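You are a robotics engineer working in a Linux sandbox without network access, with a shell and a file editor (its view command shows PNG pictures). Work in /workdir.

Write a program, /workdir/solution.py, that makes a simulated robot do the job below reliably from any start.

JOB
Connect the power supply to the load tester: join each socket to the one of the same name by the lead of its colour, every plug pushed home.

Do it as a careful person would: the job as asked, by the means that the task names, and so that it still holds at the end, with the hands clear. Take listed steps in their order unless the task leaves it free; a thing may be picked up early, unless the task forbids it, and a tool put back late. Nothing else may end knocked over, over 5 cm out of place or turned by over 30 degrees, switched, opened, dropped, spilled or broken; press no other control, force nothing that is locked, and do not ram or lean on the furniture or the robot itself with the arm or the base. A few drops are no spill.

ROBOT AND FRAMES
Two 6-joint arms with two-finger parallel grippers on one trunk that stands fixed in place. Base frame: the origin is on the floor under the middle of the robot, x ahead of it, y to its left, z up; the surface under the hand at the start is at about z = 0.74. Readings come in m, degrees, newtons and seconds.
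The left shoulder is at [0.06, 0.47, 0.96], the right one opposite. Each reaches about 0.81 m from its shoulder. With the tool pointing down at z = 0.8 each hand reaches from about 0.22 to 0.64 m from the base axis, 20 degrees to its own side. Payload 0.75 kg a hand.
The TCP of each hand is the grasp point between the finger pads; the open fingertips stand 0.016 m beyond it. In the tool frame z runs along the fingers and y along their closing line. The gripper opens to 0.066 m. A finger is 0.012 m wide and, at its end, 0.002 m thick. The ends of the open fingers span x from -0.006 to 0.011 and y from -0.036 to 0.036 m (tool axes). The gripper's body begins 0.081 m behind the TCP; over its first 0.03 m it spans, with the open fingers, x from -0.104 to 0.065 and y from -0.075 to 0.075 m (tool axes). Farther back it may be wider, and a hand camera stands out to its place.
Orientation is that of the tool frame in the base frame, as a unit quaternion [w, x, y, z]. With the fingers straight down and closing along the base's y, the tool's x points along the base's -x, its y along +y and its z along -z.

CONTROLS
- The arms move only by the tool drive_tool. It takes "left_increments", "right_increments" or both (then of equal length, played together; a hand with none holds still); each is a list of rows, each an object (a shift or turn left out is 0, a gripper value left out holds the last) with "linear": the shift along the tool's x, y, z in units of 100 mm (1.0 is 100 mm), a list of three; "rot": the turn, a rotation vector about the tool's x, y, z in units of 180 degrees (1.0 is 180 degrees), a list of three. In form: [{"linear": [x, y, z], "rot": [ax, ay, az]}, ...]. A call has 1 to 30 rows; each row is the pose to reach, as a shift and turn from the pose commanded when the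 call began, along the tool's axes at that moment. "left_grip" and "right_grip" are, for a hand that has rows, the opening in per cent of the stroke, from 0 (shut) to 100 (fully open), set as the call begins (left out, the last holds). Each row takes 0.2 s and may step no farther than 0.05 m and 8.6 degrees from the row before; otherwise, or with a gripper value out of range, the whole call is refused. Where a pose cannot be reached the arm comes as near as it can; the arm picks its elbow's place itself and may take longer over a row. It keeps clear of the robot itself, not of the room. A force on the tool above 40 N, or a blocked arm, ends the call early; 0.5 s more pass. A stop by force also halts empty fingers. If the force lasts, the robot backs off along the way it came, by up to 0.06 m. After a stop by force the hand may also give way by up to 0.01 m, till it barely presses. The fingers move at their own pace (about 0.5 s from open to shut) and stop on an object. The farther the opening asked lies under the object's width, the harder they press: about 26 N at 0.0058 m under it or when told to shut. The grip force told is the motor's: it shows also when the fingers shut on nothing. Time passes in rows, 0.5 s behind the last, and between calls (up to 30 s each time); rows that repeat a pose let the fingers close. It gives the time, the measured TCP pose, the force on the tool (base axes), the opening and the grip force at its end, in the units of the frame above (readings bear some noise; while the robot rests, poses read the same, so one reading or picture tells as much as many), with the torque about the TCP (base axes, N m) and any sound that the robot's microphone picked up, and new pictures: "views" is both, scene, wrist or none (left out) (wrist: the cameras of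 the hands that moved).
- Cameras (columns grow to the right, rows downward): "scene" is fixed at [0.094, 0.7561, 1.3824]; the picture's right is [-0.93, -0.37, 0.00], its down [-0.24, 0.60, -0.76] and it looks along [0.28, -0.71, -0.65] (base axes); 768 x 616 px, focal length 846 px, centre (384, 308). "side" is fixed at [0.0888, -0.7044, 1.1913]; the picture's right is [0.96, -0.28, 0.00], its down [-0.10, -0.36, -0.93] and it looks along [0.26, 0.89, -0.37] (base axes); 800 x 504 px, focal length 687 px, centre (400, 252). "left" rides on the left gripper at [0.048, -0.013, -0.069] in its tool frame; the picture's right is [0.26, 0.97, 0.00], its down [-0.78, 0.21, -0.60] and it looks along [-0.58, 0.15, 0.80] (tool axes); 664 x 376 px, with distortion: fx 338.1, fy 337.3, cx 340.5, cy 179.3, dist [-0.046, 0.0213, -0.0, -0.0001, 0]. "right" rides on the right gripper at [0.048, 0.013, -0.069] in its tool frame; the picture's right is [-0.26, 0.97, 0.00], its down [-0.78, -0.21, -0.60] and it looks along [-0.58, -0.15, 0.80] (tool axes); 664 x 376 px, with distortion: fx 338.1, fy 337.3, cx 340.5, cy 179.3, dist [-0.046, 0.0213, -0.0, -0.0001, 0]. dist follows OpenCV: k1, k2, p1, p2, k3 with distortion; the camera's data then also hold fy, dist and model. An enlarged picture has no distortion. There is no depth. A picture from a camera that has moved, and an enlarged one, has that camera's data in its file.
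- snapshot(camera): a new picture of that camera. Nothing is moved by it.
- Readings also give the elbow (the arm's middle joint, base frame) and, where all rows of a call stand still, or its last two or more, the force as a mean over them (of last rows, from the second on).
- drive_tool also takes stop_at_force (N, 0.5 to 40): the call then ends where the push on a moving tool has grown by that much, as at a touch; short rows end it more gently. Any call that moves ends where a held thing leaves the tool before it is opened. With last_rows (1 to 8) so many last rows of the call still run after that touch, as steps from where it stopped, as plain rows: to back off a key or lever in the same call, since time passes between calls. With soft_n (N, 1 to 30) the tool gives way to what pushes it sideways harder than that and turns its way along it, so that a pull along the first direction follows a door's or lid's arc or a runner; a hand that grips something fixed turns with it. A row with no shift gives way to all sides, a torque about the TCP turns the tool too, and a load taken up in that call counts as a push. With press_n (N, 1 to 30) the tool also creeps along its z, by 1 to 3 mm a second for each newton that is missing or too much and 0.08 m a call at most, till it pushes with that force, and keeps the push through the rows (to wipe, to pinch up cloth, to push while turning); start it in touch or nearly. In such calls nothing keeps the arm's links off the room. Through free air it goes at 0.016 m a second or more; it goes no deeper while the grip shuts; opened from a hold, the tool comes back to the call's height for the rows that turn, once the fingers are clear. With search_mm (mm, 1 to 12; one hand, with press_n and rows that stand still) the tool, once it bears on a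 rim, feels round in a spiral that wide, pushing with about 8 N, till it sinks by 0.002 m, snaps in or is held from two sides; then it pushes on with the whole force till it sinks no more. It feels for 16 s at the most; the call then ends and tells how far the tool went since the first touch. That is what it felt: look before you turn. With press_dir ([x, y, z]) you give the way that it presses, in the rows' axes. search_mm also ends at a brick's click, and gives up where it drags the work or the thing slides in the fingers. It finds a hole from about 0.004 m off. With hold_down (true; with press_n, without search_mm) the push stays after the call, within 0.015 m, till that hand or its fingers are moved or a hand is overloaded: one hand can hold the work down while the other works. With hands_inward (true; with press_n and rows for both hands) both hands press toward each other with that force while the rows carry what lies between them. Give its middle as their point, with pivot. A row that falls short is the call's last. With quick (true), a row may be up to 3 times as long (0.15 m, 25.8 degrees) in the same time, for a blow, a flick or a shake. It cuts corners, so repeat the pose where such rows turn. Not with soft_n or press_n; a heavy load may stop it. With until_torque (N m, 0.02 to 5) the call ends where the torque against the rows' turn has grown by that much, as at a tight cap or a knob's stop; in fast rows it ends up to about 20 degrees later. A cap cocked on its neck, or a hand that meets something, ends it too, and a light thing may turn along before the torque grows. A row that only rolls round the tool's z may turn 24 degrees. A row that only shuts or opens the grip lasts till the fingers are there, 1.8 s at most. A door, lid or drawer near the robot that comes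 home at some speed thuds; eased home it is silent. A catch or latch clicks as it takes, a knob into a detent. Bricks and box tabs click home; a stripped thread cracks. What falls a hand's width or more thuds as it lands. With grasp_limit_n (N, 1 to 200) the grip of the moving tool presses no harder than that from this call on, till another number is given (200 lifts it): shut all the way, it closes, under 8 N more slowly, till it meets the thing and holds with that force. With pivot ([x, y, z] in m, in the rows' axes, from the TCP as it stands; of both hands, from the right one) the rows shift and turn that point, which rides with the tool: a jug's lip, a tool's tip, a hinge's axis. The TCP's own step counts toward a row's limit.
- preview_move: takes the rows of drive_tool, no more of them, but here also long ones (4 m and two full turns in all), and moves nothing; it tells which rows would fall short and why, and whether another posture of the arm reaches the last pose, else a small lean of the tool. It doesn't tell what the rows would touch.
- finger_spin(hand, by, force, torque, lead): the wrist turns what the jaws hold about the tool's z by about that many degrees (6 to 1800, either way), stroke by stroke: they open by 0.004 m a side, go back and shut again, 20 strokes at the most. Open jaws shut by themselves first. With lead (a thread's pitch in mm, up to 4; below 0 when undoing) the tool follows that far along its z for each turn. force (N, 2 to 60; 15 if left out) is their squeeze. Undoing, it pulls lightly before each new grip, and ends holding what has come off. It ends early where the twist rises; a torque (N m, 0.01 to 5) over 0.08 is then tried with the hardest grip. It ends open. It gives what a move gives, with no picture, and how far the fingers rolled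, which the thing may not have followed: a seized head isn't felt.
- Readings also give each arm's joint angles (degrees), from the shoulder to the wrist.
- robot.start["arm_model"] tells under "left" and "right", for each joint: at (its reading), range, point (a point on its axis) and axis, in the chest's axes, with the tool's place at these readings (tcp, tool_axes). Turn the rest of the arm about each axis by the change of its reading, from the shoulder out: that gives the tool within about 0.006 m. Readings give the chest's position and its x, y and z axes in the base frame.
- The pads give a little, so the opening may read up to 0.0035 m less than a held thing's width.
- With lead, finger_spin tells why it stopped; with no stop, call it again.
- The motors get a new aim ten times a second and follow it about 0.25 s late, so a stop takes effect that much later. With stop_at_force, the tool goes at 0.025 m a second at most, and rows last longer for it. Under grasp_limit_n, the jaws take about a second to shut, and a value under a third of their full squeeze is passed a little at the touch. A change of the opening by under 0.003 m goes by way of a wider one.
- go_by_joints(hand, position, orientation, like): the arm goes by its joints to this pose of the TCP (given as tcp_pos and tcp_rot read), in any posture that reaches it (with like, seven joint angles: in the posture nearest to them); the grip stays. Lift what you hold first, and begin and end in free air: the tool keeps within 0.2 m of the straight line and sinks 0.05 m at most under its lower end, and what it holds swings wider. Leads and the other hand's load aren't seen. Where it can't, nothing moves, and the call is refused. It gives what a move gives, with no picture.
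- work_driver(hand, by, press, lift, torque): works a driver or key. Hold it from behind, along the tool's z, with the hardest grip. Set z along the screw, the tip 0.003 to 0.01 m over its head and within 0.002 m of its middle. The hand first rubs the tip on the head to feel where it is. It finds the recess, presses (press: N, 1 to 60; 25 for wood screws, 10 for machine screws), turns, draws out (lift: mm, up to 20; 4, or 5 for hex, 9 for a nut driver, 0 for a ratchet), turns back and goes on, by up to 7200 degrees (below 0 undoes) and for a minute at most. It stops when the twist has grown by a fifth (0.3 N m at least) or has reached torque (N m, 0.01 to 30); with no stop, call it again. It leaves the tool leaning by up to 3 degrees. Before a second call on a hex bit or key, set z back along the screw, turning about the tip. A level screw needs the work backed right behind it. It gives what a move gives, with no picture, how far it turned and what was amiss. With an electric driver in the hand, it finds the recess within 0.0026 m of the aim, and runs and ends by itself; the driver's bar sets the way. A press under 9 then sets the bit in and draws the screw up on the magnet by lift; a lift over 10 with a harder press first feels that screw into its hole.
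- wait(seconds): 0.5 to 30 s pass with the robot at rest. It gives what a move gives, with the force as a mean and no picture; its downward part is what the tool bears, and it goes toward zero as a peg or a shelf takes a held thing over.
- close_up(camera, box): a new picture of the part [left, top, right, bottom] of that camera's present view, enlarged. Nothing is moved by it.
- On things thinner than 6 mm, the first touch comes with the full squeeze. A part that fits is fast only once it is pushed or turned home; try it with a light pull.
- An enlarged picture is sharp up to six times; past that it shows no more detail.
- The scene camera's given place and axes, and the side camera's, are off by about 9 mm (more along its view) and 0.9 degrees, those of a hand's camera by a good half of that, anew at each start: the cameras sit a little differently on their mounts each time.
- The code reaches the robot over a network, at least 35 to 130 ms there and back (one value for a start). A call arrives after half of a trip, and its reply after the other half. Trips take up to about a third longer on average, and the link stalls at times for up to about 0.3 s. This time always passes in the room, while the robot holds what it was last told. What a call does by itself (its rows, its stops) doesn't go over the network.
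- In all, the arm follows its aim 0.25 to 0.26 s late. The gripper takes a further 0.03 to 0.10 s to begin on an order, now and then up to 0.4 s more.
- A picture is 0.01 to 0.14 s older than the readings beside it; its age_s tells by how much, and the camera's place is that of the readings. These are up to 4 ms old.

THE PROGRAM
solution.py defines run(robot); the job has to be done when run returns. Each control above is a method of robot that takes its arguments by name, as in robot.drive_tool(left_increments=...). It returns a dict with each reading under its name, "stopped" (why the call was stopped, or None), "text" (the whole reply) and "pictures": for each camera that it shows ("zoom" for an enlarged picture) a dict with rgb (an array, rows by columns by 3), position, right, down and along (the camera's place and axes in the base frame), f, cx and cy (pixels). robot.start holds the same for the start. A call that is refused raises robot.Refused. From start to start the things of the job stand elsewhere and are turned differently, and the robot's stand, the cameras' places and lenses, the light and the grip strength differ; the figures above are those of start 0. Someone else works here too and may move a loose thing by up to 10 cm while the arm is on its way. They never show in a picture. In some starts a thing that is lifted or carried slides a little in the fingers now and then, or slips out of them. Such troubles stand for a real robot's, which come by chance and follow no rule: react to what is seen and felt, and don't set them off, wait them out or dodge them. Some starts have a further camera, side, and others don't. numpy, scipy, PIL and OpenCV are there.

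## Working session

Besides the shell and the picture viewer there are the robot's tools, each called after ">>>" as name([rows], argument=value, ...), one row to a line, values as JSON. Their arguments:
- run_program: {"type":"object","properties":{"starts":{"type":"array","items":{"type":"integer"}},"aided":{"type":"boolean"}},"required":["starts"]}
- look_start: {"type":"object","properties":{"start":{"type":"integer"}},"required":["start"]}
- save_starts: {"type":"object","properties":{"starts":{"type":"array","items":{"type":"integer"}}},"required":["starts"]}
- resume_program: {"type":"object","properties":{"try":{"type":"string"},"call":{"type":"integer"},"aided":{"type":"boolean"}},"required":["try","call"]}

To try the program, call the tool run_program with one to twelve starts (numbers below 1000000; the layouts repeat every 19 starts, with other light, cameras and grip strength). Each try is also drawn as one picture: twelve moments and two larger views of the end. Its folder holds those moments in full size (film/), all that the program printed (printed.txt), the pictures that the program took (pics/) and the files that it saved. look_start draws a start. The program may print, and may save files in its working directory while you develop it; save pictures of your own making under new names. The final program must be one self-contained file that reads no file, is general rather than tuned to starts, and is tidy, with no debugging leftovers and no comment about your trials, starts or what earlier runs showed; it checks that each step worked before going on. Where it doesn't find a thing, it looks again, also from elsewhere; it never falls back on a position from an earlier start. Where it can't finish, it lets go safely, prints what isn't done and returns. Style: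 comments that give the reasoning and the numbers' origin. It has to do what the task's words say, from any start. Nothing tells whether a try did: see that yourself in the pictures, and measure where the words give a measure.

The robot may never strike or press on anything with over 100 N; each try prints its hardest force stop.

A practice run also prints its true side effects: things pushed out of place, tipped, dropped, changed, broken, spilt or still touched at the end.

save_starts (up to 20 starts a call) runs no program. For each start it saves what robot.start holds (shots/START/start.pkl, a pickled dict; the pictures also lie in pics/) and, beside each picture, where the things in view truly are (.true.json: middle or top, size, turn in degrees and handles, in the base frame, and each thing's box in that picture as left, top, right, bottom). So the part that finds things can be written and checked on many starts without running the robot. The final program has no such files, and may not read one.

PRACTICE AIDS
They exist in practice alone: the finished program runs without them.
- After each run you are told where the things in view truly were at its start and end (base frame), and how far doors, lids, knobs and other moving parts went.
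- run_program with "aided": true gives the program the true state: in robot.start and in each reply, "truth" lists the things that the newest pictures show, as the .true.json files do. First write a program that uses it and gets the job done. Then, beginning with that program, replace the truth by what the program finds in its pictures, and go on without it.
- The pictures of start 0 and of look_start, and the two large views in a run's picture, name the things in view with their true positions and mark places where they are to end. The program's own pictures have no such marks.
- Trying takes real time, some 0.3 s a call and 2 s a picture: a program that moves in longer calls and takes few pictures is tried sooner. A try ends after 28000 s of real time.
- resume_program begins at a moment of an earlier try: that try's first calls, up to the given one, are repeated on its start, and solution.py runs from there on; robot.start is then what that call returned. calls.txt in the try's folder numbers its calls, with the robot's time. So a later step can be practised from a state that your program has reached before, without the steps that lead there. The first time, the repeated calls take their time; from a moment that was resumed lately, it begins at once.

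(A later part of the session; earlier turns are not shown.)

View /workdir/v/a.jpg

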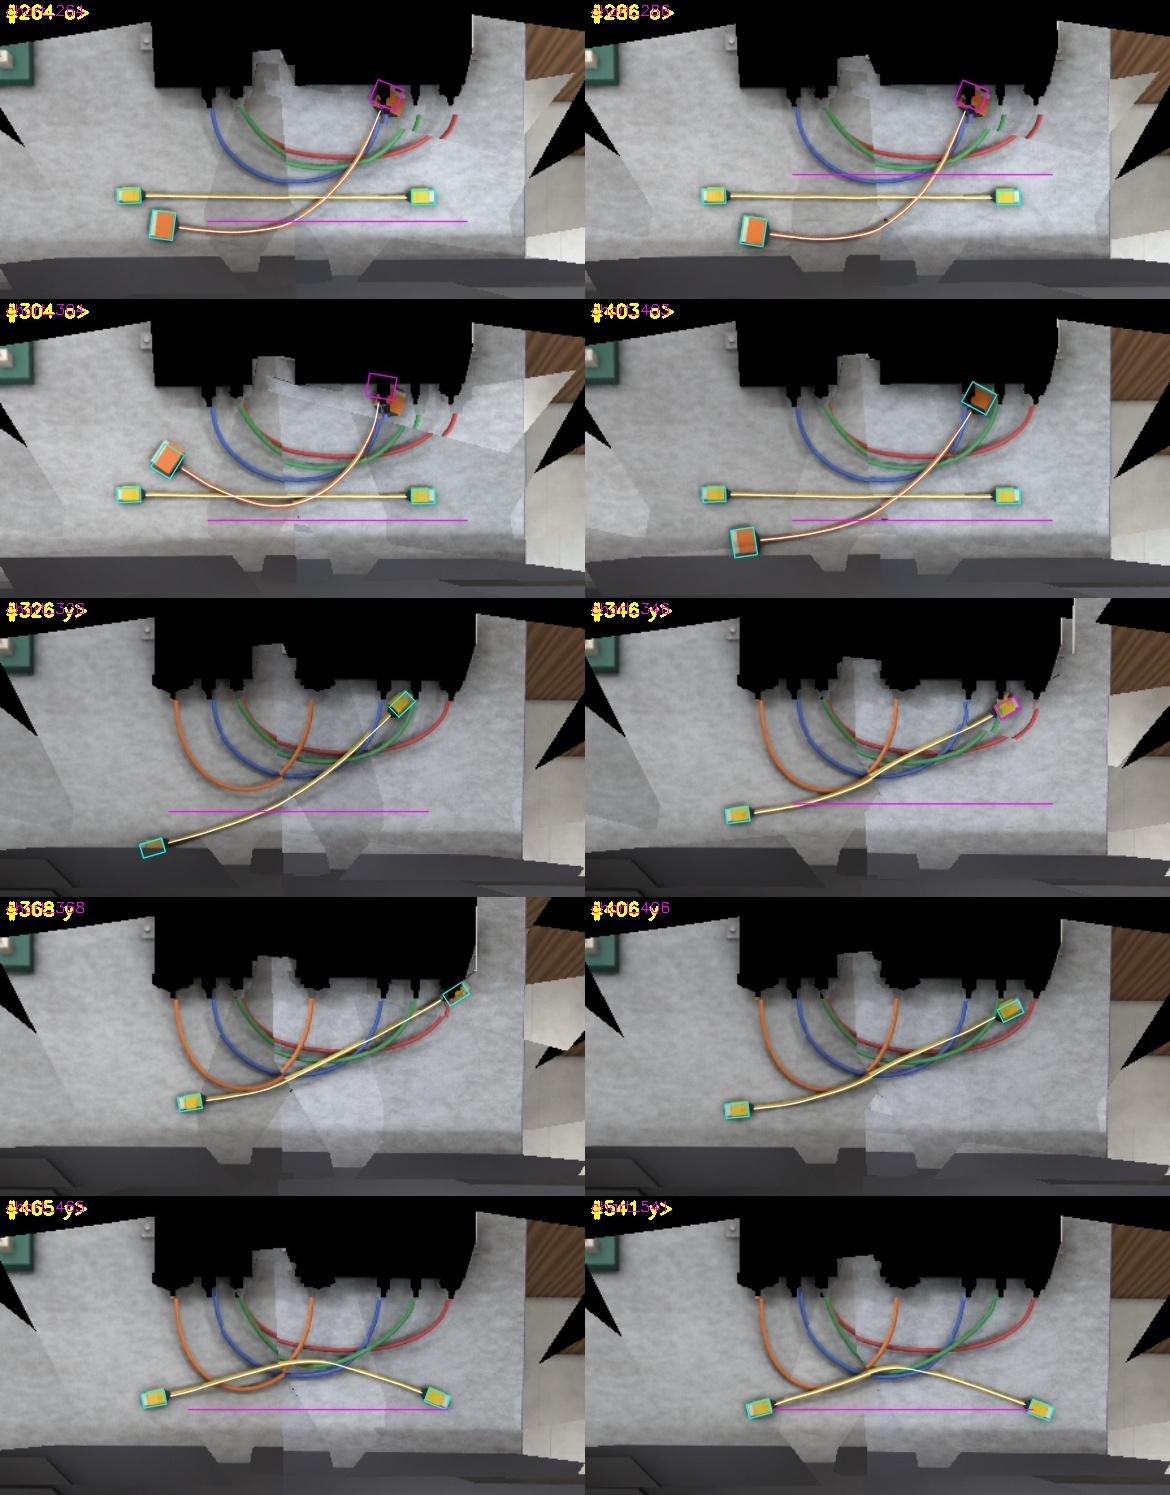

